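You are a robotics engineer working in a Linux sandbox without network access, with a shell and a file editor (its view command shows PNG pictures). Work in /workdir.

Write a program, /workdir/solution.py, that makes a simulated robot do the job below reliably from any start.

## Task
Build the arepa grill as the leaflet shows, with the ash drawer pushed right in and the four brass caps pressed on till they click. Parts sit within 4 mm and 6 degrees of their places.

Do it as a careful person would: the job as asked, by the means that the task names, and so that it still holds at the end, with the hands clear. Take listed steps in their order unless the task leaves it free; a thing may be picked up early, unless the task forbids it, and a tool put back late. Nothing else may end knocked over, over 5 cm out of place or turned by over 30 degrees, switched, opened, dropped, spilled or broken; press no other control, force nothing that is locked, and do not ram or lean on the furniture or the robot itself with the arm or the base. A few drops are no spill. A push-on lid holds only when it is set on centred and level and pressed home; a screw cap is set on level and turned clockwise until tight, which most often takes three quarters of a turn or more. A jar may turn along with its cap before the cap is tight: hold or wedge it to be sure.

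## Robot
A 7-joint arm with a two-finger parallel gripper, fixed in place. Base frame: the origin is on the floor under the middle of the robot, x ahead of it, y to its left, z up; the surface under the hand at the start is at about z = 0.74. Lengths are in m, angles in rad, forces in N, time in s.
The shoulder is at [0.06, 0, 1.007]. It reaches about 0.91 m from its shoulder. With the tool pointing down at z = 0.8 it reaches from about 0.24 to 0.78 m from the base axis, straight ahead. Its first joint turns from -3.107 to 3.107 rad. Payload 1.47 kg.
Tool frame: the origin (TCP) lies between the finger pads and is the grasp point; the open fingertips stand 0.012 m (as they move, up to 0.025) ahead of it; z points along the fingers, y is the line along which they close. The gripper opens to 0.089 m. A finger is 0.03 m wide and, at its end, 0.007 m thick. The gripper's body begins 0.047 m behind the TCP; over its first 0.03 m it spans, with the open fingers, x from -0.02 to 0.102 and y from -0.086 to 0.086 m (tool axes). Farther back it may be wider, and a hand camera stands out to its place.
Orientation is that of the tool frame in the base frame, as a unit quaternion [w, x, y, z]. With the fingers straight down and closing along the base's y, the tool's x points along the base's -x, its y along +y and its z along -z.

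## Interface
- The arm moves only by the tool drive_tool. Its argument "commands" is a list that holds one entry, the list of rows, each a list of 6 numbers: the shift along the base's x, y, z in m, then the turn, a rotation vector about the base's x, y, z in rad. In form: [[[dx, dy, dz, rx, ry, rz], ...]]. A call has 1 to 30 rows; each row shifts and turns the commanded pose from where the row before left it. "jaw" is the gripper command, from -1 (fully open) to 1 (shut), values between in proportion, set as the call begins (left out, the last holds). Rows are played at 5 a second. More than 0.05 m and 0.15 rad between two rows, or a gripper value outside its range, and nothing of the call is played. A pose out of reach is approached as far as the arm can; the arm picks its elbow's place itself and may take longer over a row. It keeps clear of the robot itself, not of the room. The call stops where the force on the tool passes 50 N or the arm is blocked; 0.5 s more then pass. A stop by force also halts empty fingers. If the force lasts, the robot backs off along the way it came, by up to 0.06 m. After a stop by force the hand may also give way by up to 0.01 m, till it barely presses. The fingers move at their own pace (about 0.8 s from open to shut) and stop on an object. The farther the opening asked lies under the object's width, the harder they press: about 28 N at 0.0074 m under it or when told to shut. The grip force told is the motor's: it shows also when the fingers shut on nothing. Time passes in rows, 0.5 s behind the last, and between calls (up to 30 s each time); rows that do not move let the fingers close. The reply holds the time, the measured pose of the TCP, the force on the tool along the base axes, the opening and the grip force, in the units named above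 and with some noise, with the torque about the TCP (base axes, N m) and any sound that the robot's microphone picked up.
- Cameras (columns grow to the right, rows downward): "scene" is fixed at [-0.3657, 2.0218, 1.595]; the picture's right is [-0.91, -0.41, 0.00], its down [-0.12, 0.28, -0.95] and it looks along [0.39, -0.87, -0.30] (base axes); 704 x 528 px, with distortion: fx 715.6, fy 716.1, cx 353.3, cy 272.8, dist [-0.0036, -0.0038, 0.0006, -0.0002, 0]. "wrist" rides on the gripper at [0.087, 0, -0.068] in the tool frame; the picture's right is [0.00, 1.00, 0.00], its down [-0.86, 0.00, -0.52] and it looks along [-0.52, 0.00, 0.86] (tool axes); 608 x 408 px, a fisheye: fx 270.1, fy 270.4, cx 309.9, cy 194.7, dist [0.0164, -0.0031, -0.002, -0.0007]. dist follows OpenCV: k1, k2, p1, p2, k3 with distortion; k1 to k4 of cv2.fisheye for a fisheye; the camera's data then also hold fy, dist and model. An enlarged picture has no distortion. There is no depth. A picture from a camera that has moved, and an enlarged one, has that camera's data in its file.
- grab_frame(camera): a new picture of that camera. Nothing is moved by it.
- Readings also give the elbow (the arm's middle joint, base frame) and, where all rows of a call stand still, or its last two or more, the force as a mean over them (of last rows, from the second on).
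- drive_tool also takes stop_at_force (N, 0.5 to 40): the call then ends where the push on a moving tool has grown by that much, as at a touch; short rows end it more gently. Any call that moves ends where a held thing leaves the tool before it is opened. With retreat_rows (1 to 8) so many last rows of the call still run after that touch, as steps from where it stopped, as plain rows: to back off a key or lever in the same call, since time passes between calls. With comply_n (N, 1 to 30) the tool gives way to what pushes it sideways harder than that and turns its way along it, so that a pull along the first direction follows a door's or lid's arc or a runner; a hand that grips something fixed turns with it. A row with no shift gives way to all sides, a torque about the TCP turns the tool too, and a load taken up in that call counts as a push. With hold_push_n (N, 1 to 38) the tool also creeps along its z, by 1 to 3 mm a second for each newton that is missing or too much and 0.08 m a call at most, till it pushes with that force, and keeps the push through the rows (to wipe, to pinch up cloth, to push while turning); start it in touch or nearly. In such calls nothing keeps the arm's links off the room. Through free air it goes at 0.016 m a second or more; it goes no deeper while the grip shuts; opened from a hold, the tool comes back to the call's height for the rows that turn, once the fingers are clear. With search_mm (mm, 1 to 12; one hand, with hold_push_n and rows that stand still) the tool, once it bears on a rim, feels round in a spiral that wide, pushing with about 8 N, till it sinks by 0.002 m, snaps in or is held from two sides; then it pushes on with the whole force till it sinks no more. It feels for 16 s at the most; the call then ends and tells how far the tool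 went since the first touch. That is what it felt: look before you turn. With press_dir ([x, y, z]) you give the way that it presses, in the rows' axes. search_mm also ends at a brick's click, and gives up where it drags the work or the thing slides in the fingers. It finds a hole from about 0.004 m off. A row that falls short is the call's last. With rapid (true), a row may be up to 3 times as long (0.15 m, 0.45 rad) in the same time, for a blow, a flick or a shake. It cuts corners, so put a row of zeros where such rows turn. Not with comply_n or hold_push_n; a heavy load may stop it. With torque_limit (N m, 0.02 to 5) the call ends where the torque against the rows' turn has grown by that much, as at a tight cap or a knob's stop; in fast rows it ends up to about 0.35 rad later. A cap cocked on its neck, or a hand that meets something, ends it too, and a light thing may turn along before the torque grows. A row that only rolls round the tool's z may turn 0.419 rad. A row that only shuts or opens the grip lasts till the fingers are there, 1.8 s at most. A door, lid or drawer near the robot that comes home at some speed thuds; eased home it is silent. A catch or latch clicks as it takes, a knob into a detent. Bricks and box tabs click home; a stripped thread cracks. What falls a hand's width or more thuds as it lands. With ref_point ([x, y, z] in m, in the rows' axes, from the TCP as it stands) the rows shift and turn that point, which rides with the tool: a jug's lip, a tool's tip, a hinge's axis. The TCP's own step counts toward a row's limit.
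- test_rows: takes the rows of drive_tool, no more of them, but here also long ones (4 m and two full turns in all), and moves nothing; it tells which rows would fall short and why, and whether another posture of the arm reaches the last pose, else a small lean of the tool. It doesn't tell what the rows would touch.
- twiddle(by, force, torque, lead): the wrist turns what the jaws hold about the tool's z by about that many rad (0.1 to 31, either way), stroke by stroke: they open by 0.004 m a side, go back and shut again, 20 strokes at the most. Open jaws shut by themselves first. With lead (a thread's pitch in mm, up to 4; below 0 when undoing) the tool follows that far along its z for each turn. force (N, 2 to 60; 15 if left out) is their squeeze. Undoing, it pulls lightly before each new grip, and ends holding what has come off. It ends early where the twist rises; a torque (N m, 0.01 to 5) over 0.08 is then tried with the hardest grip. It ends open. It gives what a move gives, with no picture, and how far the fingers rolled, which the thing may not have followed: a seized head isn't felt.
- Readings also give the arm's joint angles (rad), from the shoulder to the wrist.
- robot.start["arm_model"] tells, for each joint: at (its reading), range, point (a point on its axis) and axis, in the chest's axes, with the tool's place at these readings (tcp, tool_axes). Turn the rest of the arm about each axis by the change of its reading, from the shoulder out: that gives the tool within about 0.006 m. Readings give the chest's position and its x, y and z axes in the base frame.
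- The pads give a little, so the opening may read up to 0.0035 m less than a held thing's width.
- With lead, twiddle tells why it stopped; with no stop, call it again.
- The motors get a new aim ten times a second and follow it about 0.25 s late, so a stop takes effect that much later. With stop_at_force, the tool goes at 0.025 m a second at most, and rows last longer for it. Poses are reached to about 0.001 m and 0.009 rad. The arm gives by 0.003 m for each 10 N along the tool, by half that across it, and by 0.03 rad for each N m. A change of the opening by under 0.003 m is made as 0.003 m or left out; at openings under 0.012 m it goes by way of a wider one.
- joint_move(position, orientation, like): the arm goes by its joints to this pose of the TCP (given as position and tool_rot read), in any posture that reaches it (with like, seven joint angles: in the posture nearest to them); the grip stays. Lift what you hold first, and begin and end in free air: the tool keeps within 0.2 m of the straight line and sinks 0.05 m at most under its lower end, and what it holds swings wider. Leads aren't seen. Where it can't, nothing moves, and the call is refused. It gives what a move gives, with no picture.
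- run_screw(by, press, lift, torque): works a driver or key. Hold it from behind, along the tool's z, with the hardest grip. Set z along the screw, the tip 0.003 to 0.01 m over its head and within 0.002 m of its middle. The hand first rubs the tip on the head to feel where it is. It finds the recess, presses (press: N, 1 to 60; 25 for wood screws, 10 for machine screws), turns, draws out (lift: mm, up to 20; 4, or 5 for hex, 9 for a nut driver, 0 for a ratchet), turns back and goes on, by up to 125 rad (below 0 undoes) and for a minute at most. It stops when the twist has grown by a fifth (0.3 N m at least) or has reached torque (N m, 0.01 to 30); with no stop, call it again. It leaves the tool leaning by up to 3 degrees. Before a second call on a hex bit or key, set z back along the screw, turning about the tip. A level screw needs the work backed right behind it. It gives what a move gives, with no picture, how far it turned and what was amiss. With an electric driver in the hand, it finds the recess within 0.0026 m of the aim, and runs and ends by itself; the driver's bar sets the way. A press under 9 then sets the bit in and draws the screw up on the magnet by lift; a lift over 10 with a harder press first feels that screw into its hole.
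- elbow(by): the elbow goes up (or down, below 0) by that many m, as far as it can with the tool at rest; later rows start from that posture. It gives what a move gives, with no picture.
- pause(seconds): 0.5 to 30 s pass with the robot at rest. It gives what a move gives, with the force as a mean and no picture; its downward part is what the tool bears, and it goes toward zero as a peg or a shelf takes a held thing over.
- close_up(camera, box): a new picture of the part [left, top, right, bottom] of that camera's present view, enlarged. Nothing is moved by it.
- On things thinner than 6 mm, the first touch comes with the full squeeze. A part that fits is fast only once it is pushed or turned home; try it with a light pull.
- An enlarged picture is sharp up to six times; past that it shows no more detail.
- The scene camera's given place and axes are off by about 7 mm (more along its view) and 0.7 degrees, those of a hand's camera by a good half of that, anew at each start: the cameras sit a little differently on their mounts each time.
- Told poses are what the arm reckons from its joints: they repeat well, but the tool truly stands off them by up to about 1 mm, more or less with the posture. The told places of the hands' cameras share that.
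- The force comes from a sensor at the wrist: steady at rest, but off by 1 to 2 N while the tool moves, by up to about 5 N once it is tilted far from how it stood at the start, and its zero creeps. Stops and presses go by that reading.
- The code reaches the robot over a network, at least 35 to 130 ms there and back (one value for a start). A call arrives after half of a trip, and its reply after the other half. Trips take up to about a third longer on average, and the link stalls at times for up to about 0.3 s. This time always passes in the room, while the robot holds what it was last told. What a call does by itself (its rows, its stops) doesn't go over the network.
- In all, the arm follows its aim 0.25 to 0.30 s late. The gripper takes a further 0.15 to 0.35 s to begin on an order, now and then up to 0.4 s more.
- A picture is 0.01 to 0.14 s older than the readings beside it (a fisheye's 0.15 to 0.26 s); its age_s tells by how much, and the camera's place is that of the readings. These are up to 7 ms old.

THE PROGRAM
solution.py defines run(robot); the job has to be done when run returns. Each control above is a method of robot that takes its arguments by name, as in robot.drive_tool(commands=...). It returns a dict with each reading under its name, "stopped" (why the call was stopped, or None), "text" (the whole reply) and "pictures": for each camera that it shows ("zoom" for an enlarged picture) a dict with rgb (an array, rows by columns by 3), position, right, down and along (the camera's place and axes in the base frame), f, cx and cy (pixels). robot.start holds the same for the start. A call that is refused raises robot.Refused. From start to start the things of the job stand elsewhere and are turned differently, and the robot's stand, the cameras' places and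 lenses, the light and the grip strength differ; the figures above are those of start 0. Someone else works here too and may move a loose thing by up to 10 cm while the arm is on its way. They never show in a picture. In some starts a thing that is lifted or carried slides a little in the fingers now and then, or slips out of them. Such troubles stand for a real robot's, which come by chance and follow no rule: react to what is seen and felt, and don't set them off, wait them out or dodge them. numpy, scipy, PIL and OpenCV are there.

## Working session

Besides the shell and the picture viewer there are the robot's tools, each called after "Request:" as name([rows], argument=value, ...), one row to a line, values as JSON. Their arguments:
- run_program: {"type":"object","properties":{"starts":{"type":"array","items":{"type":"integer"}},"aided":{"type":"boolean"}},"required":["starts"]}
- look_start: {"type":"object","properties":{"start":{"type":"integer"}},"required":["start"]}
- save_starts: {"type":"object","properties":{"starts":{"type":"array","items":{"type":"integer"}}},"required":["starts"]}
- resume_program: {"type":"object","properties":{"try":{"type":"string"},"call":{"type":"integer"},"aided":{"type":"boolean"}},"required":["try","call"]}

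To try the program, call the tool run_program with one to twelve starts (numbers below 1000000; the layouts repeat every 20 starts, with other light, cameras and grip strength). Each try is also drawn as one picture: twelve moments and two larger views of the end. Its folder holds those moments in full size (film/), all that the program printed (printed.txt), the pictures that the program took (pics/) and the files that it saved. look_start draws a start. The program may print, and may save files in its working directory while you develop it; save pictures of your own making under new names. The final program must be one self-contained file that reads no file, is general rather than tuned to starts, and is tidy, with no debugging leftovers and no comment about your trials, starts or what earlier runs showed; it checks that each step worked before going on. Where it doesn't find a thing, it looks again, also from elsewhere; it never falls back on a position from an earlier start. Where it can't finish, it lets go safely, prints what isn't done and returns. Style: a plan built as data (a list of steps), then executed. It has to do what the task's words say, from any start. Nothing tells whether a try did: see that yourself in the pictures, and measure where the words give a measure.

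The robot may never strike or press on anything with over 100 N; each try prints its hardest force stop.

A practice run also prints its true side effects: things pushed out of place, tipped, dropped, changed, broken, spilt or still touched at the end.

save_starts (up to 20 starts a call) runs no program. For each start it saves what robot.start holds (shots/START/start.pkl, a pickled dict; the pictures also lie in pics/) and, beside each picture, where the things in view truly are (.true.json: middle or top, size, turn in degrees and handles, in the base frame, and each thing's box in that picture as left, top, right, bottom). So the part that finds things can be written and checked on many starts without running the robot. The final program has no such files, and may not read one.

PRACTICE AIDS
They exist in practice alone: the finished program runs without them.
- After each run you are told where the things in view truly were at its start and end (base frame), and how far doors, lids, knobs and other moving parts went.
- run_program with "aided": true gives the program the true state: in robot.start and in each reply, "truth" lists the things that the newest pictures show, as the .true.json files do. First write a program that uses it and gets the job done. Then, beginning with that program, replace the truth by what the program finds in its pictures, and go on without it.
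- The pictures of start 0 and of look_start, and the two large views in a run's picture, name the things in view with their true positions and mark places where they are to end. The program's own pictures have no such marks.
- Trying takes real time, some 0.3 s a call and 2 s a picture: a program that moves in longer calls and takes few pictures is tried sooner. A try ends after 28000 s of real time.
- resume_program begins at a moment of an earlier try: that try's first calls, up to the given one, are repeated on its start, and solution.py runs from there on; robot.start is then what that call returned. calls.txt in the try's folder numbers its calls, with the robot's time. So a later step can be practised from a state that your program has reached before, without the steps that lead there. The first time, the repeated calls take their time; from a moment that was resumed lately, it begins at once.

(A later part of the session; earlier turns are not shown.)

```bash
cd /workdir && cat src/45_scene.py
```

```text
# ------------------------------------------------------------------------------- what is known

class Thing:
    """A part or a fixture. Its pose is kept relative to what carries it, if anything does."""

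    def __init__(self, name, pose, carrier=None):
        self.name, self.shape, self.carrier = name, SHAPES[name], carrier
        self.pose, self.failed_grips, self.failed_shoves, self.least_support = pose, Counter(), [], SEEN

    @property
    def pose(self):
        return self.local if self.carrier is None else self.carrier.pose @ self.local

    @pose.setter
    def pose(self, pose):
        self.local = pose if self.carrier is None else inv(self.carrier.pose) @ pose

    def hand_over(self, carrier):
        pose, self.carrier = self.pose, carrier
        self.pose = pose

    def corners(self):
        return apply(self.pose, self.shape.corners)

    def middle(self):
        return apply(self.pose, self.shape.middle)


class Scene:
    """The things of the job, the bench's top, and the clutter. The more caution (up to one), the wider a
    berth the hand gives them."""

    def __init__(self, height):
        self.height, self.things, self.caution = height, [], 1.0
        self.to_edge = self.to_clutter = np.ones(GRID.shape[:2])

    def named(self, *names):
        return [thing for thing in self.things if thing.name in names]

    def group(self, thing):
        """A thing and all that it carries."""
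        return [other for other in self.things if thing in (other, other.carrier)]

    def group_shape(self, thing):
        return loaded_shape(thing.name, [(other.name, other.local) for other in self.things if other.carrier is thing])

    def solids(self, without=()):
        return [(thing.shape, thing.pose) for thing in self.things if thing not in without]

    def cover(self, things):
        return np.any([np.zeros(GRID.shape[:2], bool)] + [footprint(t.shape, t.pose) for t in things], axis=0)

    def clutter_heights(self):
        return np.clip(0.08 - 2 * self.to_clutter, 0.08, 0.22)

    def relief(self, without):
        """How high above the bench things stand in each cell."""
        heights = np.where(self.to_clutter < 0, self.clutter_heights(), 0).astype(np.float32)
        for shape, pose in self.solids(without):
            for solid in (apply(pose, solid) for solid in shape.solids):
                under = filled(heights.shape, cell_of(solid))
                heights[under] = np.maximum(heights[under], solid[:, 2].max() - self.height)
        return heights

    def gaps(self, points, solids):
        """About how far each point is from the solids and the bench."""
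        gaps = points[:, 2] - self.height
        for shape, pose in solids:
            local = apply(inv(pose), points)
            near = np.flatnonzero(shape.beside(local, 20 * MM))
            gaps[near] = np.minimum(gaps[near], shape.distance(local[near]))
        return gaps

    def room(self, tool, opening, solids):
        """How much room the hand has to spare among the solids, the clutter and the bench."""
        points, needed = arm_points(tool, opening)
        aside = values_at(self.to_clutter, points) - (30 * self.caution - 20) * MM
        over = points[:, 2] - self.height - values_at(self.clutter_heights(), points)
        gaps = np.minimum(self.gaps(points, solids), np.maximum(aside, over))
        return (gaps - needed * (0.3 + 0.7 * self.caution)).min()


# ---------------------------------------------------------------------------------------- grips

# pose: the tool's pose in the part. entry: the same as the fingers go in and out.
Grip = namedtuple("Grip", "cost pose entry width opening")
LAST_RESORT = 20
QUARTERS, HALVES, TWELFTHS = range(0, 360, 90), (0, 180), range(0, 360, 30)


def grips(point, yaws, width, opening, leans=(0,), cost=0.0):
    """Grips with the fingertips at a point of a part; millimetres and degrees."""
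    poses = [(lean, hand(np.array(point) * MM, yaw * DEG, lean * DEG) @ shift(z=-fingertip(width * MM)))
             for yaw in yaws for lean in leans]
    return [Grip(cost + abs(lean) / 30, pose, pose, width * MM, opening * MM) for lean, pose in poses]


def lying_grips(rest, points, yaws, turns, depths, width, steepest=55):
    """Grips that reach so deep past points of a part that lies in a rest, shifted aside to clear the ground.
    The first points and depths are the best."""
    found, leans = [], [lean * DEG for lean in (0, 20, -20, 35, -35, 45, -45, 55, -55) if abs(lean) <= steepest]
    for point, depth, yaw, lean in itertools.product(points, depths, yaws, leans):
        tip = hand(apply(rest, np.multiply(point, MM)), yaw * DEG, lean) @ shift(z=depth * MM)
        lacking = 15 * MM * abs(np.sin(lean)) + 1.2 * MM - tip[2, 3]
        pose = inv(rest) @ tip @ shift(x=lacking / np.sin(lean) if lacking > 0 else 0, z=-fingertip(width * MM))
        cost = 5 + abs(lean) + points.index(point) / 3 + 2 * depths.index(depth)
        for turned, spare in itertools.product([turn(z=angle * DEG) @ pose for angle in turns], (20, 9)):
            found.append(Grip(cost - spare / 10, turned, turned, width * MM, (width + spare) * MM))
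    return found


def face_grips(offsets=(0,), leans=(0, 25, 45), cost=0.0):
    """Grips on the faces of a panel, at places along its top. Those that lean along it reach a little farther."""
    found = []
    for offset, yaw, lean in itertools.product(offsets, HALVES, leans):
        x, depth = offset + 25 * np.sin(lean * DEG) * np.cos(yaw * DEG), np.interp(abs(lean), [0, 25, 45], [32, 24, 15])
        found += grips((x, 0, PANEL_TOP - depth), [yaw], 3, 26, [lean], cost + abs(offset) / 40)
    return found


def edge_grips(half_length):
    """Grips on the faces of a panel that reach over its ends or its foot."""
    edges = [(shift(x * MM, 0, z * MM) @ turn(y=angle * DEG) @ shift(z=-(PANEL_TOP - 8) * MM), offsets)
             for x, z, angle, offsets in ((half_length, 47, 90, (0, 25, -25)), (-half_length, 47, -90, (0, 25, -25)),
                                          (0, 0, 180, (0, 45, -45)))]
    return [grip._replace(pose=edge @ grip.pose, entry=edge @ grip.pose)
            for edge, offsets in edges for grip in face_grips(offsets, (0, 25, -25), 8)]


def corner_grips(point, slopes, width, opening):
    """Grips that close along a panel, with a corner of the pads at a point (or its twin across the panel), and
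    the fingers at so many degrees to the panel's face."""
    poses = [turn(z=side * DEG) @ shift(*np.multiply(point, MM)) @ turn(x=-slope * DEG)
             @ hand((0, 15 * MM * np.sign(89 - slope), fingertip(width * MM)), yaw * DEG)
             for slope, side, yaw in itertools.product(slopes, HALVES, (90, 270))]
    return [Grip(7 + number / 8 + abs(point[0]) / 20, pose, pose, width * MM, opening * MM)
            for number, pose in enumerate(poses)]


def swung(angle):
    """A side panel's turn about the line of its teeth."""
    return shift(z=(NOTCH_FLOOR + 4) * MM) @ turn(x=angle) @ shift(z=-(NOTCH_FLOOR + 4) * MM)


def dangling_grips(slope, cost=0.0):
    """Grips on a tooth of a side panel that lies flat. The panel swings down as it is lifted."""
    return [grip._replace(cost=grip.cost + cost, pose=swung(np.sign(grip.pose[1, 2]) * (20 - slope) * DEG) @ grip.pose)
            for x in (0, 30, -30) for grip in corner_grips((x, -0.6, NOTCH_FLOOR + 1.7), [slope], 19, 23)]


def ledge_grips():
    """Grips that carry an end panel which lies flat by the ledge that is uppermost."""
    faces = [turn(z=side * DEG) @ shift(0, 2.7 * MM, (LEDGE_TOP - 1.5) * MM) @ turn(x=-90 * DEG) for side in HALVES]
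    upright = [grip for x, lean in itertools.product((0, 22, -22), (0, 20, -20, 35, -35, 48, -48))
               for grip in grips((x, 0, 15 * abs(np.sin(lean * DEG))), HALVES, 3, 20, [lean], 6 + abs(x) / 20)]
    upright += grips((0, 0, 0), (90, 270), 80, 88.8, cost=7)
    return [grip._replace(pose=face @ grip.pose, entry=face @ grip.pose) for face in faces for grip in upright]


def ledge_end_grips():
    """Grips on both ends of an end panel's ledge. They do to take it up from lying flat and to stand it upright."""
    return corner_grips((0, 2.7, LEDGE_TOP - 1.5), (45, 37, 55), 80, 88.8)


def tooth_grips():
    """Grips on the middle tooth of a side panel. They can lean across the panel, and so reach farthest."""
    return [grip for lean in (15, 25, 35)
            for grip in grips((0, 0, NOTCH_FLOOR + 1 + 1.5 * np.tan(lean * DEG)), (90, 270), 19, 23, [lean], 1.5)]


def wall_grips():
    """Grips on the drawer's walls; they do to carry it, but not to slide it in."""
    walls = [((0, DRAWER_BACK - 1.3), 0, 1.0), ((0, DRAWER_FRONT + 1.3), 0, 1.0),
             ((73.5, 14), 90, 0.8), ((-73.5, 14), 90, 0.8)]
    found = []
    for (middle, along, length), side, lean, offset in itertools.product(walls, (0, 180), (0, 20, 35, 48), (0, 20, 42)):
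        yaw = (along + side) * DEG
        x, y = np.array(middle) + (12 - offset * length) * np.array([np.cos(yaw), np.sin(yaw)])
        found += grips((x, y, 4.5 + 15 * np.sin(lean * DEG)), [along + side], 2.6, 26, [lean], 0.5 + offset / 25)
    return found


@lru_cache(maxsize=None)
def rib_grips(sense):
    """Grips on the ribs of the base. A pinch does to slide it (sense 0) but not to turn it; for that the
    fingers stay apart, and bear on the rib from either side like a spanner."""
    found = []
    for middle, along, width in (((0, STOP_Y), 0, 5), ((RAIL_X, 0), 90, 7.2), ((-RAIL_X, 0), 90, 7.2)):
        for yaw, offset in itertools.product((along, along + 180), [0] if sense else range(-40, 41, 20)):
            point = apply(flat(*middle, PLATE_TOP + 2, along * DEG), [offset, 0, 0])
            if sense:
                bearing_on, loose = grips(point, (yaw + 62 * sense, yaw + 48 * sense), 70, 70)
                found.append(bearing_on._replace(entry=loose.pose))
            else:
                found += grips(point, [yaw], width, 26)
    return found


# grips: those with which the part can be put in its place. turns: the yaws that leave it looking the
# same. mouth: how far above its seat it meets the grill. play: how far above its seat it may be let
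# go. lift: how far it is drawn out of its packing.
Kind = namedtuple("Kind", "grips turns mouth play lift")
KINDS = {
    "post": Kind(grips((0, 0, 78), QUARTERS, 22, 42)
                 + lying_grips(RESTS["post"][0], [(0, 0, z) for z in (72, 95, 52, 35)],
                               HALVES, QUARTERS, (7, -1.5), 22),
                 QUARTERS, 20 * MM, 9 * MM, 25 * MM),
    "side panel": Kind(face_grips() + tooth_grips() + face_grips((0, 35, -35), (0, 25, -25), 5)
                       + dangling_grips(90) + dangling_grips(110, LAST_RESORT), HALVES, 95 * MM, 22 * MM, 25 * MM),
    "end panel": Kind(face_grips() + face_grips((0, 30, -30), (0, 25, -25), 5) + ledge_end_grips(),
                      HALVES, 95 * MM, 22 * MM, 25 * MM),
    "drawer": Kind(grips((0, KNOB_Y - 5, 7.5), [-90], 30, 50, (-18,)), [0], 10 * MM, 25 * MM, 10 * MM),
    "grate": Kind(grips((0, 0, 22), (90, 270), 11.4, 40, (0, 20)), HALVES, 67 * MM, 12 * MM, 10 * MM),
    "bar": Kind(grips((0, 0, -4.5), (90, 270), 9.8, 18, (0, 18))
                + lying_grips(RESTS["bar"][0], [(0, y, 0) for y in (0, 25, -25, 45, -45)],
                              [90], HALVES, [4.5], 9.8, 35),
                HALVES, 10 * MM, 5.5 * MM, 15 * MM),
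    "cap": Kind(grips((0, 0, 3), TWELFTHS, 28, 48), TWELFTHS, 8 * MM, 6.5 * MM, 10 * MM),
}
CARRYING_GRIPS = {name: kind.grips for name, kind in KINDS.items()} | {
    "side panel": face_grips((0, 35, -35), (0, 25, -25)) + edge_grips(99.5),
    "end panel": face_grips((0, 30, -30), (0, 25, -25)) + edge_grips(64.5) + ledge_grips() + ledge_end_grips(),
    "drawer": KINDS["drawer"].grips + wall_grips(),
    "cap": (KINDS["cap"].grips + lying_grips(RESTS["cap"][0], [(0, 0, 9)], [0], TWELFTHS, [3.5], 28, 35)
            + [grip for rest in RESTS["cap"][1:]
               for grip in lying_grips(rest, [(0, 0, 6)], HALVES, TWELFTHS, [4.5], 28)])}
MOST_ASKEW = {name: (62 if name in PANELS else 28) * DEG for name in KINDS}
BACK_OFF = shift(z=-58 * MM)


def usable(scene, opening, tool, solids, rise):
    """Whether the hand can come to a pose, work there, and rise from it."""
    return (all(within_reach(pose) for pose in (tool, tool @ BACK_OFF, shift(z=rise) @ tool))
            and all(scene.room(tool @ shift(z=-back * MM), opening, solids) > 0 for back in (0, 28, 58)))


def between_pads(grip):
    """Points in the room that the fingers sweep as they close, in the tool's axes."""
    aside = np.arange(grip.width / 2 + 1 * MM, grip.opening / 2, 1.5 * MM)
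    behind_tips = fingertip(grip.width) - np.array([4, 12, 24]) * MM
    return np.array(list(itertools.product((-12 * MM, 0, 12 * MM), (*aside, *-aside), behind_tips)))


def can_take(scene, part, grip, pose):
    """Whether a grip can be used to lift a part that is so posed, or holds it already."""
    if isinstance(part.carrier, Arm):
        return True
    tool, others = pose @ grip.entry, scene.solids(without=[part])
    return ((grip.cost < LAST_RESORT or scene.caution < 0.2) and handy(tool, askew=MOST_ASKEW[part.name])
            and usable(scene, grip.opening, tool, [*others, (part.shape, pose)], KINDS[part.name].lift)
            and scene.gaps(apply(tool, between_pads(grip)), others).min() > 0)


def choose_grip(scene, part, choices, goals, start=None, bend=WELL_BENT):
    """The best grip that serves where the part is and, with the wrist so much bent, at one of the goals;
    and that goal."""
    start, askew, others = part.pose if start is None else start, MOST_ASKEW[part.name], scene.solids(without=[part])
    taking = start @ np.reshape([grip.entry for grip in choices], (-1, 1, 4, 4))
    leaving = np.array(goals) @ np.reshape([grip.pose for grip in choices], (-1, 1, 4, 4))
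    strain = 3 * np.maximum(25 * DEG - np.minimum(wrist_bend(taking), wrist_bend(leaving)), 0)

    def cost(pair):
        grip, rolls = choices[pair[0]], abs(wrist_roll(taking[pair[0], 0])) + abs(wrist_roll(leaving[tuple(pair)]))
        return grip.cost + 0.3 * rolls + strain[tuple(pair)] + 100 * goals[pair[1]][2, 3] + part.failed_grips[id(grip)]

    @lru_cache(maxsize=None)
    def lifts(number):
        return can_take(scene, part, choices[number], start)

    for i, j in sorted(np.argwhere(handy(taking, askew=askew) & handy(leaving, bend, askew)), key=cost):
        if lifts(i) and usable(scene, choices[i].opening, leaving[i, j], others, KINDS[part.name].mouth + 20 * MM):
            return choices[i], goals[j]
    return None


# ------------------------------------------------------------------------- room on the bench

COARSE = GRID[::2, ::2]


def lattice(x, y, spacing=12):
    """Points that fill a rectangle, given as for box()."""
    (x0, y0, _), (x1, y1, _) = box(x, y, 0)[[0, -1]]
    xs, ys = (np.linspace(a, b, int((b - a) / spacing) + 2) for a, b in ((x0, x1), (y0, y1)))
    return MM * np.array([(x, y, 0) for x in xs for y in ys])


def least_under(field, points, yaws):
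    """For each yaw and each coarse cell: the field's least value under the points, laid there."""
    field, result = field[::2, ::2].astype(np.float32), []
    for yaw in yaws:
        cells = np.rint(apply(turn(z=yaw), points)[:, :2] / (2 * CELL)).astype(int)
        kernel = np.zeros([2 * np.abs(cells).max() + 1] * 2, np.uint8)
        kernel[tuple((cells + len(kernel) // 2).T)] = 1
        result.append(cv2.erode(field, kernel))
    return np.array(result)


def free_spots(scene, part, rest, kept_free):
    """Poses in which a part can lie in a rest on the bench with room round it, the nearest first."""
    others = [thing for thing in scene.things if thing is not part]
    field = np.minimum.reduce([distance_from(scene.cover(others)), distance_from(kept_free) + 15 * MM,
                               scene.to_clutter - 15 * MM, scene.to_edge + 10 * MM])
    size = apply(rest, part.shape.corners).max(axis=0) / MM
    yaws = yaw_of(part.pose @ inv(rest)) + np.array([0] if abs(size[0] - size[1]) < 1 else TWELFTHS) * DEG
    room = least_under(field, lattice(*size[:2]), yaws)[:, ::4, ::4]
    places = COARSE[::4, ::4]
    out = np.linalg.norm(places - SHOULDER[:2], axis=2)
    cost = (np.linalg.norm(places - part.middle()[:2], axis=2) + 0.05 * np.abs(wrap(yaws - yaws[0]))[:, None, None]
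            + 10 * np.maximum(45 * MM - room, 0) + 3 * np.maximum(out - 0.58, 0))
    spots = np.argwhere((room > 10 * MM) & (out > 0.28) & (out < 0.78))
    spots = spots[np.argsort(cost[tuple(spots.T)])[:400]]
    return [flat(*places[i, j], scene.height, yaws[k]) @ rest for k, i, j in spots]


def empty_slots(scene, part):
    """The poses in which a panel can be stood in the rack."""
    rack, others = scene.named("rack")[0], [other for other in scene.named(*PANELS) if other is not part]
    slots = [rack.pose @ place for name, place in PACKED["rack"] if name == part.name and name in PANELS]
    return [slot for slot in slots if all(apart(slot, other.pose)[0] > 30 * MM for other in others)]


def racked(part, spot):
    return part.name in PANELS and tilt_of(spot) < 10 * DEG


Move = namedtuple("Move", "grip release spot")


def releases(part, spot):
    """The poses in which a part can be let go so that it comes to lie in a spot: in it or just over it,
    or, if it is a panel that is to lie flat, raised about one of its edges."""
    poses = [shift(z=drop * MM) @ spot for drop in ([0] if part.name in PANELS else [0, 6, 12])]
    if part.name in PANELS and not racked(part, spot):
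        end, angle = part.shape.corners[:, 0].max(), 65 * DEG
        edges = [(shift(), turn(x=-angle)), (shift(z=PANEL_TOP * MM), turn(x=angle)),
                 (shift(end), turn(z=-angle)), (shift(-end), turn(z=angle))]
        poses += [spot @ edge @ raising @ inv(edge) for edge, raising in edges]
    return [pose @ turn(z=angle * DEG) for pose in poses for angle in KINDS[part.name].turns]


def moves_to(scene, part, start, spots, choices=None):
    """The moves by which a part can be taken from a pose to each of the spots."""
    choices = [grip for grip in choices or CARRYING_GRIPS[part.name] if can_take(scene, part, grip, start)]
    for spot in spots if choices else ():
        bend = STRAINED if racked(part, spot) else WELL_BENT
        choice = choose_grip(scene, part, choices, releases(part, spot), start, bend)
        if choice:
            yield Move(*choice, spot)


def first_move(scene, part, kept_free, suits):
    """The first of the moves that bring a part to lie handily in a free spot that suits; or None."""
    spots = [free_spots(scene, part, rest, kept_free) for rest in RESTS[part.name]]
    good, slots = list(itertools.islice(filter(suits, spots[0]), 120)), list(filter(suits, empty_slots(scene, part)))
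    for move in moves_to(scene, part, part.pose, good + slots):
        return move
    staging, elsewhere = (moves_to(scene, part, part.pose, some[::5]) for some in spots), None
    for move in itertools.chain(*(itertools.islice(moves, 80 // len(spots) ** 2) for moves in staging)):
        if any(moves_to(scene, part, move.spot, good[::5] + slots)):
            return move
        elsewhere = elsewhere or apart(move.spot, part.pose)[0] > 20 * MM and move
    return elsewhere


def lies_flat(part):
    return part.name in PANELS and abs(part.pose[2, 1]) > np.cos(25 * DEG)


def pushing_poses(part, skin, yaw):
    """Where the shut fingers can begin to move a part toward a yaw: on top of a panel that lies flat,
    else behind the part."""
    middle, low = part.middle(), skin[:, 2].min()
    if lies_flat(part):
        places = [apply(part.pose, part.shape.middle + (x * MM, 0, z * MM)) + (0, 0, 5 * MM)
                  for x in (0, 25, -25, 50, -50) for z in (5, 30, -33)]
    else:
        along = flat(*middle[:2], 0, yaw)
        behind = apply(inv(along), skin)[:, 0].min() - 22 * MM
        places = [apply(along, [behind, 0, z]) for z in (low + 3 * MM, middle[2])]
    return [hand(place + (0, 0, 15 * MM * np.sin(lean * DEG)), yaw + side * DEG, lean * DEG) @ shift(z=-fingertip(0))
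            for place, lean, side in itertools.product(places, (0, 25, 45), QUARTERS)]


def shoves(scene, part):
    """The poses between which the shut fingers can move a part out of a tight place: first to where it can
    be gripped, and to the roomiest place first."""
    others, skin = scene.solids(without=[part]), apply(part.pose, part.shape.skin(part.shape.radius / 12))
    room = distance_from(scene.relief([part]) > skin[:, 2].min() - scene.height + 10 * MM)
    room = np.minimum.reduce([room, scene.to_edge - 40 * MM, scene.to_clutter - 50 * MM])
    tightest, options = min(scene.gaps(skin + (0, 0, 4 * MM), others).min(), 0) - 1 * MM, []
    for yaw in np.arange(0, 360, 15) * DEG:
        ahead = turn(z=yaw)[:3, 0]
        if any(ahead @ unit(failed) > np.cos(25 * DEG) for failed in part.failed_shoves):
            continue
        for step in range(1, 17):
            way = 10 * MM * step * ahead
            cluttered = values_at(scene.to_clutter, skin + way).min() < min(values_at(scene.to_clutter, skin).min(), 0)
            if cluttered or scene.gaps(skin + way + (0, 0, 4 * MM), others).min() < tightest:
                break
            if step % 2 == 0:
                options.append((step * MM - np.minimum(values_at(room, skin + way), 60 * MM).mean(), yaw, way))

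    @lru_cache(maxsize=None)
    def starts(yaw):
        return [tool for tool in pushing_poses(part, skin, yaw)
                if handy(tool) and usable(scene, 0, tool, scene.solids(), 0)]

    for choosy, (_, yaw, way) in itertools.product((True, False), sorted(options, key=lambda option: option[0])):
        grips_there = (grip for grip in (*KINDS[part.name].grips, *CARRYING_GRIPS[part.name])
                       if can_take(scene, part, grip, shift(*way) @ part.pose))
        if starts(yaw) and (not choosy or any(grips_there)):
            way = way + (0 if lies_flat(part) else 12 * MM) * unit(way)
            for tool in starts(yaw):
                if all(usable(scene, 0, shift(*done * way) @ tool, others, 0) for done in np.linspace(0.15, 1, 7)):
                    yield tool, way


def over_bare_bench(scene, start, end, without):
    """The corners of a way between two places that leads as little as may be over other things or near the edge."""
    places = GRID[::6, ::6]
    out = np.linalg.norm(places - SHOULDER[:2], axis=2)
    clear = np.minimum(distance_from(scene.relief(without) > 20 * MM), scene.to_edge - 50 * MM)[::6, ::6]
    toll = (1 + 6 * np.clip(1 - clear / 0.05, 0, 2) + 30 * ((out < 0.27) | (out > 0.74))).ravel()
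    one, other = cKDTree(places.reshape(-1, 2)).query_pairs(14 * CELL, output_type="ndarray").T
    places = places.reshape(-1, 2)
    lengths = np.linalg.norm(places[one] - places[other], axis=1) * (toll[one] + toll[other])
    first, last = (np.linalg.norm(places - place[:2], axis=1).argmin() for place in (start, end))
    graph = sparse.csr_matrix((lengths, (one, other)), shape=(len(places),) * 2)
    path, onward = [first], csgraph.dijkstra(graph, directed=False, indices=last, return_predecessors=True)[1]
    while onward[path[-1]] >= 0:
        path.append(onward[path[-1]])
    return cv2.approxPolyDP(places[path].astype(np.float32), 15 * MM, False)[:, 0]


BASE_AREA = lattice(125, 90)
FEET = box(SOCKET_X, SOCKET_Y, 0) * MM
LANE_AREA = lattice(78, (-245, -90))
DRAWER_SEAT = part_pose(0, STOP_Y - 2.5 - DRAWER_BACK, PLATE_TOP)
DRAWER_RUN = 145 * MM


def workable(base, spare=0):
    """Whether the arm reaches all of the grill, and can slide the drawer in, with the base so posed."""
    knob = base @ DRAWER_SEAT @ KINDS["drawer"].grips[0].pose
    entry = base @ shift(y=-DRAWER_RUN, z=0.06) @ DRAWER_SEAT @ KINDS["drawer"].grips[0].pose
    corners = apply(base, box(SOCKET_X, SOCKET_Y, (240, 240))[::2] * MM)
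    return (max(abs(wrist_roll(knob)), abs(wrist_roll(entry))) < (160 - 10 * spare) * DEG
            and 0.17 + 0.02 * spare < stretch(entry) < 0.6
            and all(stretch(hand(corner, 0)) < 0.62 - 0.02 * spare for corner in corners))


SENSES = (None, 0, 1, -1)


def shortest_ways(allowed, toll, start):
    """The cost of the way from start to each allowed (yaw, x, y) cell, and the node before each node.

    Each cell has a node for each of the SENSES: let go, being slid, being turned left, or right."""
    count = len(toll)
    nodes, cells = np.full(allowed.shape, -1, np.int32), np.arange(count, dtype=np.int32)
    nodes[allowed] = cells
    ends = np.tile(cells[:, None], (len(SENSES), 1, 10))
    lengths = np.full(ends.shape, 0.1)
    for layer, sense in list(enumerate(SENSES))[1:]:
        ends[0, :, layer] += layer * count
        for link, move in enumerate(itertools.product([sense], (-1, 0, 1), (-1, 0, 1))):
            end = np.roll(nodes, np.negative(move), axis=(0, 1, 2))[allowed]
            end = np.where(end < 0, cells, end)
            ends[layer, :, link] = layer * count + end
            lengths[layer, :, link] = np.linalg.norm(np.multiply(move, (8, 5, 5))) * MM * toll[end]
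    graph = sparse.csr_matrix((lengths.ravel(), ends.ravel(), np.arange(0, ends.size + 1, 10, dtype=np.int32)))
    way, before = csgraph.dijkstra(graph, indices=nodes[start], return_predecessors=True)
    return way[:count], before


def base_route(scene, reluctance):
    """The legs, each a sense and a list of poses, by which the base is brought to where it can be built
    up with the drawer's lane free.

    The route keeps off what is fixed, and keeps the feet on the bench. Caps and the grate are gone round
    where that is cheap. The base stays where it is unless another place is better by the reluctance."""
    base = scene.named("base")[0]
    about = [thing for thing in scene.things if thing not in scene.group(base)]
    yaws = yaw_of(base.pose) + np.arange(0, 360, 5) * DEG
    fixed = scene.cover([thing for thing in about if thing.name not in ("cap", "grate")])
    fixed = np.minimum(distance_from(fixed), scene.to_clutter - 10 * MM)
    grate = distance_from(scene.cover([thing for thing in about if thing.name == "grate"]))
    room, inland = least_under(fixed, BASE_AREA, yaws), least_under(scene.to_edge, FEET, yaws)
    start = (0, *np.rint((base.pose[:2, 3] - COARSE[0, 0]) / (2 * CELL)).astype(int))
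    allowed = ((room > min(room[start], 3 * MM) - 3 * MM) & (inland > min(inland[start], 20 * MM) - 6 * MM)
               & (np.linalg.norm(COARSE - base.pose[:2, 3], axis=2) < 0.22))
    k, i, j = np.nonzero(allowed)
    places, angles = COARSE[i, j] - COARSE[start[1:]] + base.pose[:2, 3], yaws[k]

    def lack(field, area, wanted):
        return np.clip(1 - least_under(field, area, yaws)[allowed] / wanted, 0, 1) ** 2

    def caps_near(area, wanted):
        count = 0
        for cap in (thing for thing in about if thing.name == "cap"):
            local = ((cap.pose[:2, 3] - places) @ [1, 1j]) * np.exp(-1j * angles)
            local = np.column_stack([local.real, local.imag])
            gap = np.linalg.norm(local - np.clip(local, area[0, :2], area[-1, :2]), axis=1)
            count = count + np.clip((wanted - gap) / (12 * MM) + 1, 0, 1)
        return count

    toll = (1 + 25 * np.clip(1 - room[allowed] / 0.02, 0, 1.5) ** 2 + 6 * caps_near(BASE_AREA, 0.022)
            + 8 * lack(grate, BASE_AREA, 0.02) + 40 * lack(scene.to_edge, FEET, 0.045))
    way, before = shortest_ways(allowed, toll, start)
    unfit = (6 * lack(fixed, BASE_AREA, 0.025) + 12 * lack(fixed, LANE_AREA, 0.025)
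             + 8 * lack(scene.to_clutter, BASE_AREA, 0.04) + 6 * lack(scene.to_edge, BASE_AREA, 0.015)
             + 0.5 * (caps_near(BASE_AREA, 0.056) + caps_near(LANE_AREA, 0.022))
             + lack(grate, BASE_AREA, 0.02) + lack(grate, LANE_AREA, 0.02) + reluctance * (way > 0))
    goals = np.flatnonzero((np.abs(wrap(angles + 90 * DEG)) < 70 * DEG) & np.isfinite(way))
    for node in goals[np.argsort((way + unfit)[goals])]:
        if workable(flat(*places[node], scene.height, angles[node]), spare=way[node] > 0):
            path, legs = [node], []
            while before[path[0]] >= 0:
                path.insert(0, before[path[0]])
            for sense, leg in itertools.groupby(path, lambda node: SENSES[node // len(way)]):
                cells = np.array(list(leg)) % len(way)
                steps = np.column_stack([places[cells], np.unwrap(angles[cells])])
                steps = ndimage.gaussian_filter1d(np.pad(steps, ((2, 2), (0, 0)), mode="edge"), 1.2, axis=0)
                legs.append((sense, [flat(x, y, scene.height, yaw) for x, y, yaw in steps]))
            return legs[1::2]
    raise Trouble("there is no room to build the grill")


def working_area(route):
    """The cells that the base sweeps along some poses, and those that the hand needs round the last."""
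    def area(pose, points):
        return filled(GRID.shape[:2], cell_of(apply(pose, points)))

    swept = grown(np.any([area(pose, BASE_AREA) for pose in route], axis=0) | area(route[-1], LANE_AREA), 12 * MM)
    return swept, grown(area(route[-1], BASE_AREA), 40 * MM)
```

```bash
cd /workdir && cat src/40_arm.py src/10_geom.py; cat dev/spy.py
```

```text
# ------------------------------------------------------------------------------------------ arm

FULL_OPENING = 0.0888
SHOULDER = np.array([0.06, 0.0, 1.007])
CAMERA_SLANT = 31 * DEG
WELL_BENT, STRAINED = 12 * DEG, -15 * DEG
STILL = np.zeros(6)


class Trouble(Exception):
    """A step did not go as it should."""


class OutOfReach(Trouble):
    """The arm could not follow, as when a joint is at its end."""


def hand(point, yaw, lean=0.0):
    """A tool pose, fingers down. The camera is on the side that yaw points to; lean swings the
    fingers toward that side."""
    return flat(*point, yaw) @ turn(x=np.pi) @ turn(y=lean)


def heading(tool):
    """The yaw of a tool pose."""
    return np.arctan2(tool[0, 1], -tool[1, 1])


def bearing(pose):
    """The direction from the shoulder to a pose, seen from above."""
    return np.arctan2(pose[1, 3], pose[0, 3] - SHOULDER[0])


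def wrist_roll(tool):
    """About how far the last joint is turned in this pose."""
    return wrap(bearing(tool @ shift(z=-0.2)) - heading(tool))


def stretch(tool):
    """How far the wrist is from the shoulder in this pose."""
    axis = tool[:3, 2]
    out = tool[:3, 3] - 0.247 * axis - SHOULDER
    return np.hypot(np.linalg.norm(np.cross(out, axis)) - 0.076, out @ axis)


def wrist_of(tools):
    """About where the wrist is in these poses, seen from the shoulder."""
    axis, place = tools[..., :3, 2], tools[..., :3, 3] - SHOULDER
    out = place * [1, 1, 0]
    return place - 0.247 * axis - 0.076 * unit(out - (out * axis).sum(axis=-1, keepdims=True) * axis)


def wrist_bend(tools):
    """About how far the tool points down from the forearm in these poses. Near zero the wrist locks."""
    axis, wrist = tools[..., :3, 2], wrist_of(tools)
    span = np.linalg.norm(wrist, axis=-1)
    forearm = np.arcsin(wrist[..., 2] / span) - np.arccos(np.minimum((span ** 2 + 0.0347) / (0.7024 * span), 1))
    return forearm - 12.7 * DEG - np.arctan2(axis[..., 2], (axis * unit(wrist * [1, 1, 0])).sum(axis=-1))


WRIST = lathe((20, -46), (38, -33), (50, 0), sides=16) * MM


def arm_points(tool, opening):
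    """Points on the hand and under the wrist, and how much room each one needs."""
    points, needed = hand_points(round(opening, 3))
    wrist = SHOULDER + wrist_of(tool) + WRIST
    return np.vstack([apply(tool, points), wrist]), np.r_[needed, np.full(len(wrist), 8 * MM)]


def handy(tools, bend=WELL_BENT, askew=28 * DEG):
    """Whether tool poses lean little enough, have the fingers about level with each other, and leave the wrist bent."""
    steep, level = tools[..., 2, 2] < -np.cos(62 * DEG), np.abs(tools[..., 2, 1]) < np.sin(askew)
    return steep & level & (wrist_bend(tools) > bend)


def within_reach(tool):
    return 0.14 < stretch(tool) < 0.638 and abs(wrist_roll(tool)) < 163 * DEG


def pulled_in(tool):
    """The pose, shifted level toward the arm's base, or away from it, as far as the reach demands."""
    for _ in range(100):
        if 0.16 < stretch(tool) < 0.638:
            break
        tool = shift(*np.sign(0.4 - stretch(tool)) * 4 * MM * unit(tool[:2, 3] - SHOULDER[:2])) @ tool
    return tool


class Arm:
    """The robot's controls in terms of poses."""

    def __init__(self, robot):
        self.robot, self.sounds, self.cramped = robot, "", False
        self.read(robot.start)
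        self.aim = self.pose
        self.mount_error = np.eye(4)
        self.wide = View(robot.start["pictures"]["wrist"], [], self.mount_error)
        self.mount = inv(self.pose) @ self.wide.told

    def read(self, reply):
        self.pose = shift(*reply["position"])
        self.pose[:3, :3] = Rotation.from_quat(np.roll(reply["tool_rot"], -1)).as_matrix()
        self.opening, self.torque = reply["grip_width"], reply["wrist_torque"]
        self.twisted, self.roll = abs(reply["joint angles"][2]) > 35 * DEG, reply["joint angles"][-1]
        self.elbow, self.stopped, self.text = np.array(reply["elbow"]), reply["stopped"], reply["text"]
        self.sounds += reply.get("heard", "")

    def drive(self, rows, **options):
        """Plays the rows; tells whether all of them were played."""
        for first in range(0, len(rows), 30):
            some = rows[first:first + 30]
            self.read(self.robot.drive_tool(commands=[[list(map(float, row)) for row in some]], **options))
            if self.stopped or "out of reach" in self.text:
                self.aim = self.pose
                if self.stopped:
                    return False
                self.cramped = True
                raise OutOfReach("a pose is out of reach")
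            for row in some:
                self.aim = stepped(self.aim, row)
        return True

    def rows_through(self, goals, pace):
        """Rows that lead through the poses, each leg eased in and out, within the wrist's roll."""
        rows, start, roll = [], self.aim, self.roll
        for goal in goals:
            swing = wrap(heading(goal) - heading(start))
            roll += wrap(wrist_roll(goal) - wrist_roll(start) + swing) - swing
            if abs(roll) > 185 * DEG:
                swing, roll = swing + np.sign(roll) * 2 * np.pi, wrap(roll)
            rest = step_between(start, stepped(goal, np.r_[0, 0, 0, 0, 0, -swing]))
            distance, angle = np.linalg.norm(rest[:3]), abs(swing) + np.linalg.norm(rest[3:])
            count = int(max(distance / 0.048, angle / 0.145) / pace) + 1
            shares = np.r_[0.5, np.ones(count - 1), 0.5] if count > 1 else np.ones(1)
            last = start
            for done in np.cumsum(shares) / shares.sum():
                here = stepped(stepped(start, rest * done), np.r_[0, 0, 0, 0, 0, swing * done])
                rows.append(step_between(last, here))
                last = here
            start = goal
        return rows

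    def poses_through(self, goals, pace):
        return list(itertools.accumulate(self.rows_through(goals, pace), stepped, initial=self.aim))

    def move(self, *goals, pace=1.0, opening=None):
        """Goes through free air and comes to rest."""
        options = {} if opening is None else {"jaw": 1 - 2 * opening / FULL_OPENING}
        if not self.drive(self.rows_through(goals, pace) + [STILL, STILL], **options):
            raise Trouble("the arm was stopped on its way")
        self.aim = self.pose

    def settle(self, goal):
        """Goes through free air to a pose near by, and corrects what is left over."""
        for _ in range(3):
            distance, angle = apart(self.pose, goal)
            if distance < 0.6 * MM and angle < 0.5 * DEG:
                break
            self.move(goal, pace=0.5)

    def feel(self, goal, force, stride=5 * MM, **options):
        """Goes straight and slowly toward a pose till the push has grown by force; tells whether
        it got there."""
        step = step_between(self.aim, goal)
        count = int(max(np.linalg.norm(step[:3]) / stride, np.linalg.norm(step[3:]) / 0.05)) + 1
        return self.drive([step / count] * count, stop_at_force=force, **options)

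    def grip(self, opening):
        self.drive([STILL], jaw=1 - 2 * opening / FULL_OPENING)

    def lift_elbow(self):
        """Brings the elbow back to the top, if it has swung out sideways."""
        out = turn(z=bearing(self.pose @ shift(z=-0.25)))
        if abs((self.elbow - SHOULDER) @ out[:3, 1]) > 0.08:
            self.read(self.robot.elbow(by=0.3))
            self.aim = self.pose

    def unfold(self, goal):
        """Goes to a pose with the elbow straight up, whatever the posture was."""
        like = [float(bearing(goal)), 0, 0, 1.5, 0, 1.5, float(wrist_roll(goal))]
        orientation = np.roll(Rotation.from_matrix(goal[:3, :3]).as_quat(), 1)
        with suppress(self.robot.Refused):
            self.read(self.robot.joint_move(position=goal[:3, 3].tolist(), orientation=orientation.tolist(), like=like))
        self.aim, self.cramped = self.pose, False

    def view(self, picture):
        return View(picture, [(finger_shape(round(self.opening, 3)), self.pose)], self.mount_error)

    def look(self):
        """The hand camera's whole picture."""
        self.wide = self.view(self.robot.grab_frame(camera="wrist")["pictures"]["wrist"])
        self.mount = inv(self.pose) @ self.wide.told
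        return self.wide

    def look_at(self, points, margin=8):
        """An enlarged picture that holds the points."""
        size = np.array(self.wide.rgb.shape[1::-1])
        pixels = self.wide.lens(apply(inv(self.pose @ self.mount @ self.mount_error), points))
        pixels = np.clip(pixels, self.wide.centre - 190, self.wide.centre + 190)
        middle = (pixels.min(axis=0) + pixels.max(axis=0)) / 2
        half = np.maximum(np.ptp(pixels, axis=0) / 2 + margin, 45)
        frame = np.r_[np.maximum(middle - half, 0), np.minimum(middle + half, size)]
        return self.view(self.robot.close_up(camera="wrist", box=[int(v) for v in frame])["pictures"]["zoom"])
"""Builds the arepa grill.

The hand camera surveys the bench, and solid models of the kit's parts are fitted to the edges in
its pictures. The steps of the leaflet are listed in PLAN; each is carried out, checked by sight or
by feel, and tried again where the check fails. Poses are 4 x 4 matrices, lengths are in metres,
except in the parts' models, which are written in millimetres.
"""
import itertools
from collections import Counter, namedtuple
from contextlib import suppress
from functools import lru_cache

import cv2
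import numpy as np
from scipy import ndimage, optimize, sparse
from scipy.sparse import csgraph
from scipy.spatial import ConvexHull, cKDTree
from scipy.spatial.transform import Rotation

MM = 0.001
DEG = np.pi / 180


# ---------------------------------------------------------------------------------------- poses

def shift(x=0.0, y=0.0, z=0.0):
    pose = np.eye(4)
    pose[:3, 3] = x, y, z
    return pose


def turn(x=0.0, y=0.0, z=0.0):
    pose = np.eye(4)
    pose[:3, :3] = cv2.Rodrigues(np.array([x, y, z], float))[0]
    return pose


def twist(six):
    return shift(*six[:3]) @ turn(*six[3:6])


def flat(x, y, z, yaw):
    return shift(x, y, z) @ turn(z=yaw)


def inv(pose):
    return np.linalg.inv(pose)


def apply(pose, points):
    return np.asarray(points, float) @ pose[:3, :3].T + pose[:3, 3]


def wrap(angle, period=2 * np.pi):
    return (angle + period / 2) % period - period / 2


def yaw_of(pose):
    return np.arctan2(pose[1, 0], pose[0, 0])


def tilt_of(pose):
    return np.arccos(np.clip(pose[2, 2], -1, 1))


def unit(vectors):
    return vectors / np.maximum(np.linalg.norm(vectors, axis=-1, keepdims=True), 1e-12)


def step_between(start, end):
    """The shift and the turn, along the base's axes, that lead from one pose to another."""
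    spin = Rotation.from_matrix(end[:3, :3] @ start[:3, :3].T).as_rotvec()
    return np.r_[end[:3, 3] - start[:3, 3], spin]


def stepped(pose, step):
    moved = turn(*step[3:]) @ pose
    moved[:3, 3] = pose[:3, 3] + step[:3]
    return moved


def apart(one, other):
    """The distance and the angle between two poses."""
    step = step_between(one, other)
    return np.linalg.norm(step[:3]), np.linalg.norm(step[3:])


# --------------------------------------------------------------------------------------- solids

def box(x, y, z):
    """The corners of a box; each side is a (from, to) pair or a half width."""
    spans = [(-side, side) if np.isscalar(side) else side for side in (x, y, z)]
    return np.array(list(itertools.product(*spans)), float)


def lathe(*rings, sides=24):
    """The corners of a solid that is round about z; each ring is (radius, height)."""
    angles = np.arange(sides) * 2 * np.pi / sides
    return np.array([(r * np.cos(a), r * np.sin(a), z) for r, z in rings for a in angles])


def mirrored(solids, axes):
    for axis in axes:
        solids = solids + [s * np.where(np.arange(3) == "xyz".index(axis), -1, 1) for s in solids]
    return solids


class Shape:
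    """A union of convex solids, each given by its corners in millimetres. The edges of the fillers are
    too regular or too shiny to go by in a picture; they only hide what lies behind them."""

    def __init__(self, solids, fillers=()):
        self.solids, self.traced = [solid * MM for solid in (*solids, *fillers)], len(solids)
        self.corners = np.vstack(self.solids)
        planes, edges, sides, creases, plain, self.first_plane = [], [], [], [], [], []
        first_corner = 0
        for number, solid in enumerate(self.solids):
            hull = ConvexHull(solid)
            same = np.abs(hull.equations[:, None] - hull.equations[None]).max(axis=2) < 1e-6
            kept, face = np.unique(same.argmax(axis=1), return_inverse=True)
            for i, k in itertools.product(range(len(face)), range(3)):
                j = hull.neighbors[i, k]
                if i < j and face[i] != face[j]:
                    edges.append(first_corner + np.delete(hull.simplices[i], k))
                    sides.append((len(planes) + face[i], len(planes) + face[j]))
                    creases.append(hull.equations[i, :3] @ hull.equations[j, :3] < 0.9)
                    plain.append(number < self.traced)
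            self.first_plane.append(len(planes))
            planes.extend(hull.equations[kept])
            first_corner += len(solid)
        self.planes, self.edges, self.sides = np.array(planes), np.array(edges), np.array(sides)
        self.creases, self.plain = np.array(creases), np.array(plain)
        self.middle = (self.corners.min(axis=0) + self.corners.max(axis=0)) / 2
        self.radius = np.linalg.norm(self.corners - self.middle, axis=1).max()

    def beside(self, points, margin):
        """Which points lie within a margin of the shape's bounding box."""
        return (np.abs(points - self.middle) < np.ptp(self.corners, axis=0) / 2 + margin).all(axis=1)

    def distance(self, points):
        """About how far each point lies outside the shape; below zero inside it."""
        heights = points @ self.planes[:, :3].T + self.planes[:, 3]
        return np.maximum.reduceat(heights, self.first_plane, axis=1).min(axis=1)

    @lru_cache(maxsize=64)
    def skin(self, spacing):
        """Points spread over the shape's surface."""
        points = []
        for solid in self.solids:
            for a, b, c in solid[ConvexHull(solid).simplices]:
                n = int(max(np.linalg.norm([b - a, c - b, a - c], axis=1)) / spacing) + 1
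                points += [(i * a + j * b + (n - i - j) * c) / n for i in range(n + 1) for j in range(n + 1 - i)]
        points = np.array(points)
        return points[np.unique(np.floor(points / spacing), axis=0, return_index=True)[1]]

    def cast(self, eye, rays):
        """How far each unit ray from the eye runs to the shape, and the normal that it meets."""
        depth, normal = np.full(len(rays), np.inf), np.zeros((len(rays), 3))
        near = np.flatnonzero(np.linalg.norm(np.cross(rays, self.middle - eye), axis=1) < self.radius)
        if len(near):
            slope = rays[near] @ self.planes[:, :3].T
            slope[np.abs(slope) < 1e-12] = 1e-12
            run = -(self.planes[:, :3] @ eye + self.planes[:, 3]) / slope
            inward = np.where(slope < 0, run, -np.inf)
            enter = np.maximum.reduceat(inward, self.first_plane, axis=1)
            leave = np.minimum.reduceat(np.where(slope > 0, run, np.inf), self.first_plane, axis=1)
            depth[near] = np.where((enter < leave) & (enter > 0), enter, np.inf).min(axis=1)
            normal[near] = self.planes[(inward == depth[near, None]).argmax(axis=1), :3]
        return depth, normal

    def edge_samples(self, eye, spacing, fillers):
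        """Places along the outlines and creases that face the eye: edge numbers and fractions."""
        facing = (self.planes[:, :3] @ eye + self.planes[:, 3] > 0)[self.sides]
        outlines, creases = facing[:, 0] != facing[:, 1], facing.all(axis=1) & self.creases
        chosen = np.flatnonzero((outlines | creases) & (self.plain | fillers))
        ends = self.corners[self.edges[chosen]]
        counts = np.round(np.linalg.norm(ends[:, 1] - ends[:, 0], axis=1) / spacing + 0.25).astype(int)
        fractions = [(np.arange(n) + 0.5) / max(n, 1) for n in counts]
        return np.repeat(chosen, counts), np.concatenate(fractions)

# ---- development only: logging
import pickle as _pk, time as _time
_T0=_time.time()
_S={'step':0,'n':0,'robot':None,'fits':[],'calls':0,'clock':0,'truth':None}
def _f(a,k=1000,d=1): return '['+' '.join(f'{x*k:.{d}f}' for x in a)+']'
_read0=Arm.read
def _read(self,reply):
    _read0(self,reply); self.force=np.array(reply.get("mean force", reply["wrist_force"])); _S['clock']=reply.get('clock',0)
    extra={k:v for k,v in reply.items() if 'sound' in k or 'heard' in k}
    if reply.get('stopped') or extra or 'out of reach' in reply['text']:
        print(f"    c{_S['calls']} t{_S['clock']:.0f} at {_f(reply['position'])} F{_f(self.force,1)} w{self.opening*1000:.1f} {'touch' if 'as much as was asked' in (reply.get('stopped') or '') else reply.get('stopped')} {extra or ''}",'OUT OF REACH' if 'out of reach' in reply['text'] else '')
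    new={k for k in set(reply)-_S.setdefault('keys',set(reply)) if not k.startswith(('stopped in','mean','joints all'))}
    if new: print('    new keys',{k:reply[k] for k in new if k!='pictures'}); _S['keys']|=new
Arm.read=_read
class _Robot:
    def __init__(s,r): s._r=r; s.start=r.start; s.Refused=r.Refused
    def __getattr__(s,n):
        f=getattr(s._r,n)
        def g(**k):
            _S['calls']+=1; r=f(**k)
            if 'truth' in r: _S['truth']=r['truth']
            for w in ('click','thud','crack','heard','sound'):
                if w in r['text'].lower(): print(f"    c{_S['calls']} SOUND",[l for l in r['text'].splitlines() if w in l.lower()]); break
            open('texts.txt','a').write(f"--{_S['calls']} {n} { {a:b for a,b in k.items() if a!='commands'} }\n{r['text']}\n")
            return r
        return g
_sight0=Builder.sight
def _sight(self,thing,view,spread,pivot=None,**k):
    before=thing.pose; rs=[]
    global fit
    f0=fit
    def f1(*a,**kk):
        r=f0(*a,**kk); rs.append(r); return r
    fit=f1
    try: ok=_sight0(self,thing,view,spread,pivot,**k)
    finally: fit=f0
    r=min(rs,key=lambda r:np.abs(r.pose-thing.pose).sum()) if ok else max(rs,key=lambda r:r.support)
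    P=np.eye(4) if pivot is None else pivot
    d=step_between(np.eye(4),inv(before@P)@r.pose@P); _S['n']+=1
    tr=''
    if _S['truth']:
        c=apply(r.pose,thing.shape.middle); key={'side panel':'notched','end panel':'ledged'}.get(thing.name,thing.name)
        ts=[t for t in _S['truth'] if key in t['name']]
        if ts:
            t=min(ts,key=lambda t:np.linalg.norm(c-t['centre'])); tr=f" vs truth {_f(c-t['centre'])} yaw {wrap(yaw_of(r.pose)/DEG-t['yaw'],90):.1f} tilt {t['tilt']}"
            if thing is self.held: tr+=f" slid {_f(self.arm.pose[:3,:3].T@(t['centre']-apply(self.arm.pose@inv(self.held_by.pose),thing.shape.middle)))}"
    print(f"  s{_S['n']} c{_S['calls']} {thing.name}{' (held)' if thing is self.held else ''} sup {'>'.join('%.2f'%x.support for x in rs)}/{r.samples}{'' if ok else ' UNSEEN'} d{_f(d[:3])}{_f(d[3:],1/DEG)}{tr}")
    _pk.dump(dict(name=thing.name,rgb=cv2.imencode('.jpg',view.rgb,[1,97])[1],focal=view.focal,centre=view.centre,fisheye=view.fisheye,pose=view.pose,told=view.told,tool=self.arm.pose,opening=self.arm.opening,
        before=before,after=r.pose,spread=spread,pivot=pivot,group=[(t.name,inv(thing.pose)@t.pose) for t in self.scene.group(thing)],
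        others=[(t.name,t.pose) for t in self.scene.things if t not in self.scene.group(thing)]),open(f"s{_S['n']:03d}.pkl",'wb'))
    return ok
Builder.sight=_sight
def _wrap(cls,name,show):
    f=getattr(cls,name)
    def g(self,*a,**k):
        show(self,*a); return f(self,*a,**k)
    setattr(cls,name,g)
_wrap(Builder,'take',lambda s,p,g:print(f"  take {p.name} {_f(p.pose[:3,3])} cost {g.cost:.1f} lean {180-tilt_of(p.pose@g.entry)/DEG:.0f} w {g.width*1e3:.0f} stretch {stretch(p.pose@g.entry):.3f} roll {wrist_roll(p.pose@g.entry)/DEG:.0f}"))
_sw0=Builder.sight_swing
def _sw(s):
    try: _sw0(s)
    finally: print(f"  swing: tilt {tilt_of(s.held.pose)/DEG:.0f} tool lean {180-tilt_of(s.arm.pose)/DEG:.0f} w{s.arm.opening*1000:.1f}")
Builder.sight_swing=_sw
_wrap(Builder,'square_up',lambda s:print(f"  square up c{_S['calls']}"))
_wrap(Builder,'shove',lambda s,p:print(f"  shove {p.name} c{_S['calls']} caution {s.scene.caution:.2f}"))
_wrap(Builder,'drag',lambda s,k,r:print(f"  drag {k} {len(r)} from {_f(r[0][:2,3])} {yaw_of(r[0])/DEG:.0f} to {_f(r[-1][:2,3])} {yaw_of(r[-1])/DEG:.0f}"))
_wrap(Builder,'let_go',lambda s,*a:print(f"  let go at {_f((inv(s.base.pose)@s.held.pose)[:3,3])} F{_f(s.arm.force,1)} w{s.arm.opening*1000:.1f}"))
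_push0=Builder.push
def _push(self,c,w,r,f,done):
    def d(s): print(f"  push short {s*1000:.1f} F{_f(self.arm.force,1)} {self.arm.sounds}"); return done(s)
    return _push0(self,c,w,r,f,d)
Builder.push=_push
_wrap(Builder,'place_base',lambda s:print(f"  height {s.scene.height:.4f} mount {_f(s.arm.mount_error[:3,3])}"))
def _dump(b,**more):
    T=b.scene.things
    _pk.dump(dict(height=b.scene.height,err=b.arm.mount_error,things=[(t.name,t.pose,None if t.carrier is None else 'arm' if t.carrier is b.arm else T.index(t.carrier)) for t in T],
        fitted=[T.index(t) for t in b.fitted],step=_S['step'],edge=b.scene.to_edge.astype(np.float16),clutter=b.scene.to_clutter.astype(np.float16),
        held=b.held and (T.index(b.held),tuple(b.held_by),b.taken_from,b.seat),part=b.part in T and T.index(b.part),**more),open(f"state_{_S['calls']:04d}.pkl",'wb'))
def _keep(b,v):
    return dict(rgb=cv2.imencode('.jpg',v.rgb,[1,97])[1],focal=v.focal,centre=v.centre,fisheye=v.fisheye,pose=v.pose,told=v.told,tool=b.arm.pose,opening=b.arm.opening,truth=_S['truth'])
_hunt0=Builder.hunt
def _hunt(b,part,guesses=()):
    _dump(b); T=b.scene.things; P=part.pose; call=_S['calls']; print(f"  HUNT {part.name} c{call} t{_S['clock']:.0f} from {_f(part.middle(),d=0)}")
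    things=[(t.name,t.pose,T.index(t.carrier) if t.carrier in T else None) for t in T if t is not part]; vs=[]; log=[]
    f0,f2,v0=Finder.fit_fallen,Finder.fit_in_place,b.arm.view
    def logged(f,k):
        def g(self,*a):
            r=f(self,*a); log.append((len(vs),Fit(r[1],r[0],k))); return r
        return g
    def v1(p):
        v=v0(p); vs.append(_keep(b,v)); return v
    Finder.fit_fallen,Finder.fit_in_place,b.arm.view=logged(f0,''),logged(f2,'*'),v1; found=None
    try: _hunt0(b,part,guesses); found=part.pose
    finally:
        Finder.fit_fallen,Finder.fit_in_place=f0,f2; del b.arm.view; true=None
        for n in sorted({n for n,_ in log}):
            rs=sorted((r for m,r in log if m==n),key=lambda r:-r.support); rs=[r for i,r in enumerate(rs) if all(apart(r.pose,q.pose)[0]>.006 or r.pose[:3,2]@q.pose[:3,2]<.9 for q in rs[:i])][:3]
            print(f"    views {n}:",' | '.join(f"{r.support:.2f}{r.samples} {_f(apply(r.pose,part.shape.middle)-[0,0,b.scene.height],d=0)} t{tilt_of(r.pose)/DEG:.0f}" for r in rs))
        key={'side panel':'notched','end panel':'ledged'}.get(part.name,part.name); ts=[t for v in vs for t in v['truth'] or [] if key in t['name']]
        if ts and found is not None:
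            true=min(ts[::-1],key=lambda t:np.linalg.norm(part.middle()-t['centre'])); print(f"    vs truth {_f(part.middle()-true['centre'])} tilt {true['tilt']}")
        _pk.dump(dict(views=vs[:12],name=part.name,pose=P,true=true,found=found,guesses=list(guesses),height=b.scene.height,things=things,edge=b.scene.to_edge.astype(np.float16),clutter=b.scene.to_clutter.astype(np.float16)),open(f'fall{call:04d}.pkl','wb'))
Builder.hunt=_hunt
_wrap(Builder,'shift_part',lambda s,p,m:print(f"  shift {p.name} tilt {tilt_of(p.pose)/DEG:.0f} to {_f(m.spot[:3,3],d=0)} tilt {tilt_of(m.spot)/DEG:.0f} drop {(m.release-m.spot)[2,3]*1e3:.0f} lean {180-tilt_of(p.pose@m.grip.pose)/DEG:.0f}>{180-tilt_of(m.release@m.grip.pose)/DEG:.0f} cpu{_time.process_time():.0f}"))
def _titled(step):
    def g(b,*a):
        print(f"== {step.title} c{_S['calls']} t{_S['clock']:.0f} cpu{_time.process_time():.0f} real{_time.time()-_T0:.0f} rss{__import__('resource').getrusage(0).ru_maxrss>>10}")
        _S['step']=_TITLES.index(step.title); _dump(b)
        return getattr(b,step.action.__name__)(*a)
    return step._replace(action=g)
_TITLES=[s.title for s in PLAN]
_in0=Builder.__init__
def _in(b,r):
    _in0(b,r); b.mishaps=b.mishaps[:2]
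Builder.__init__=_in
_el0=Arm.lift_elbow
_rd1=Arm.read
def _rd(self,r): _rd1(self,r); _S['J']=np.array(r['joint angles'])
Arm.read=_rd
def _el(self):
    c,t,J=_S['calls'],_S['clock'],_S['J']; _el0(self)
    if _S['calls']>c: print(f"  elbow c{c} {_S['clock']-t:.1f}s {_f(J,1/DEG,0)} > {_f(_S['J'],1/DEG,0)}")
Arm.lift_elbow=_el
_wrap(Builder,'unfold',lambda s:print(f"  unfold c{_S['calls']}"))
PLAN=[_titled(s) for s in PLAN]
_run0=run
def run(robot):
    _run0(_Robot(robot)); print(" "*2600+f"END c{_S['calls']} t{_S['clock']:.0f} cpu{_time.process_time():.0f} real{_time.time()-_T0:.0f} rss{__import__('resource').getrusage(0).ru_maxrss>>10}")
```

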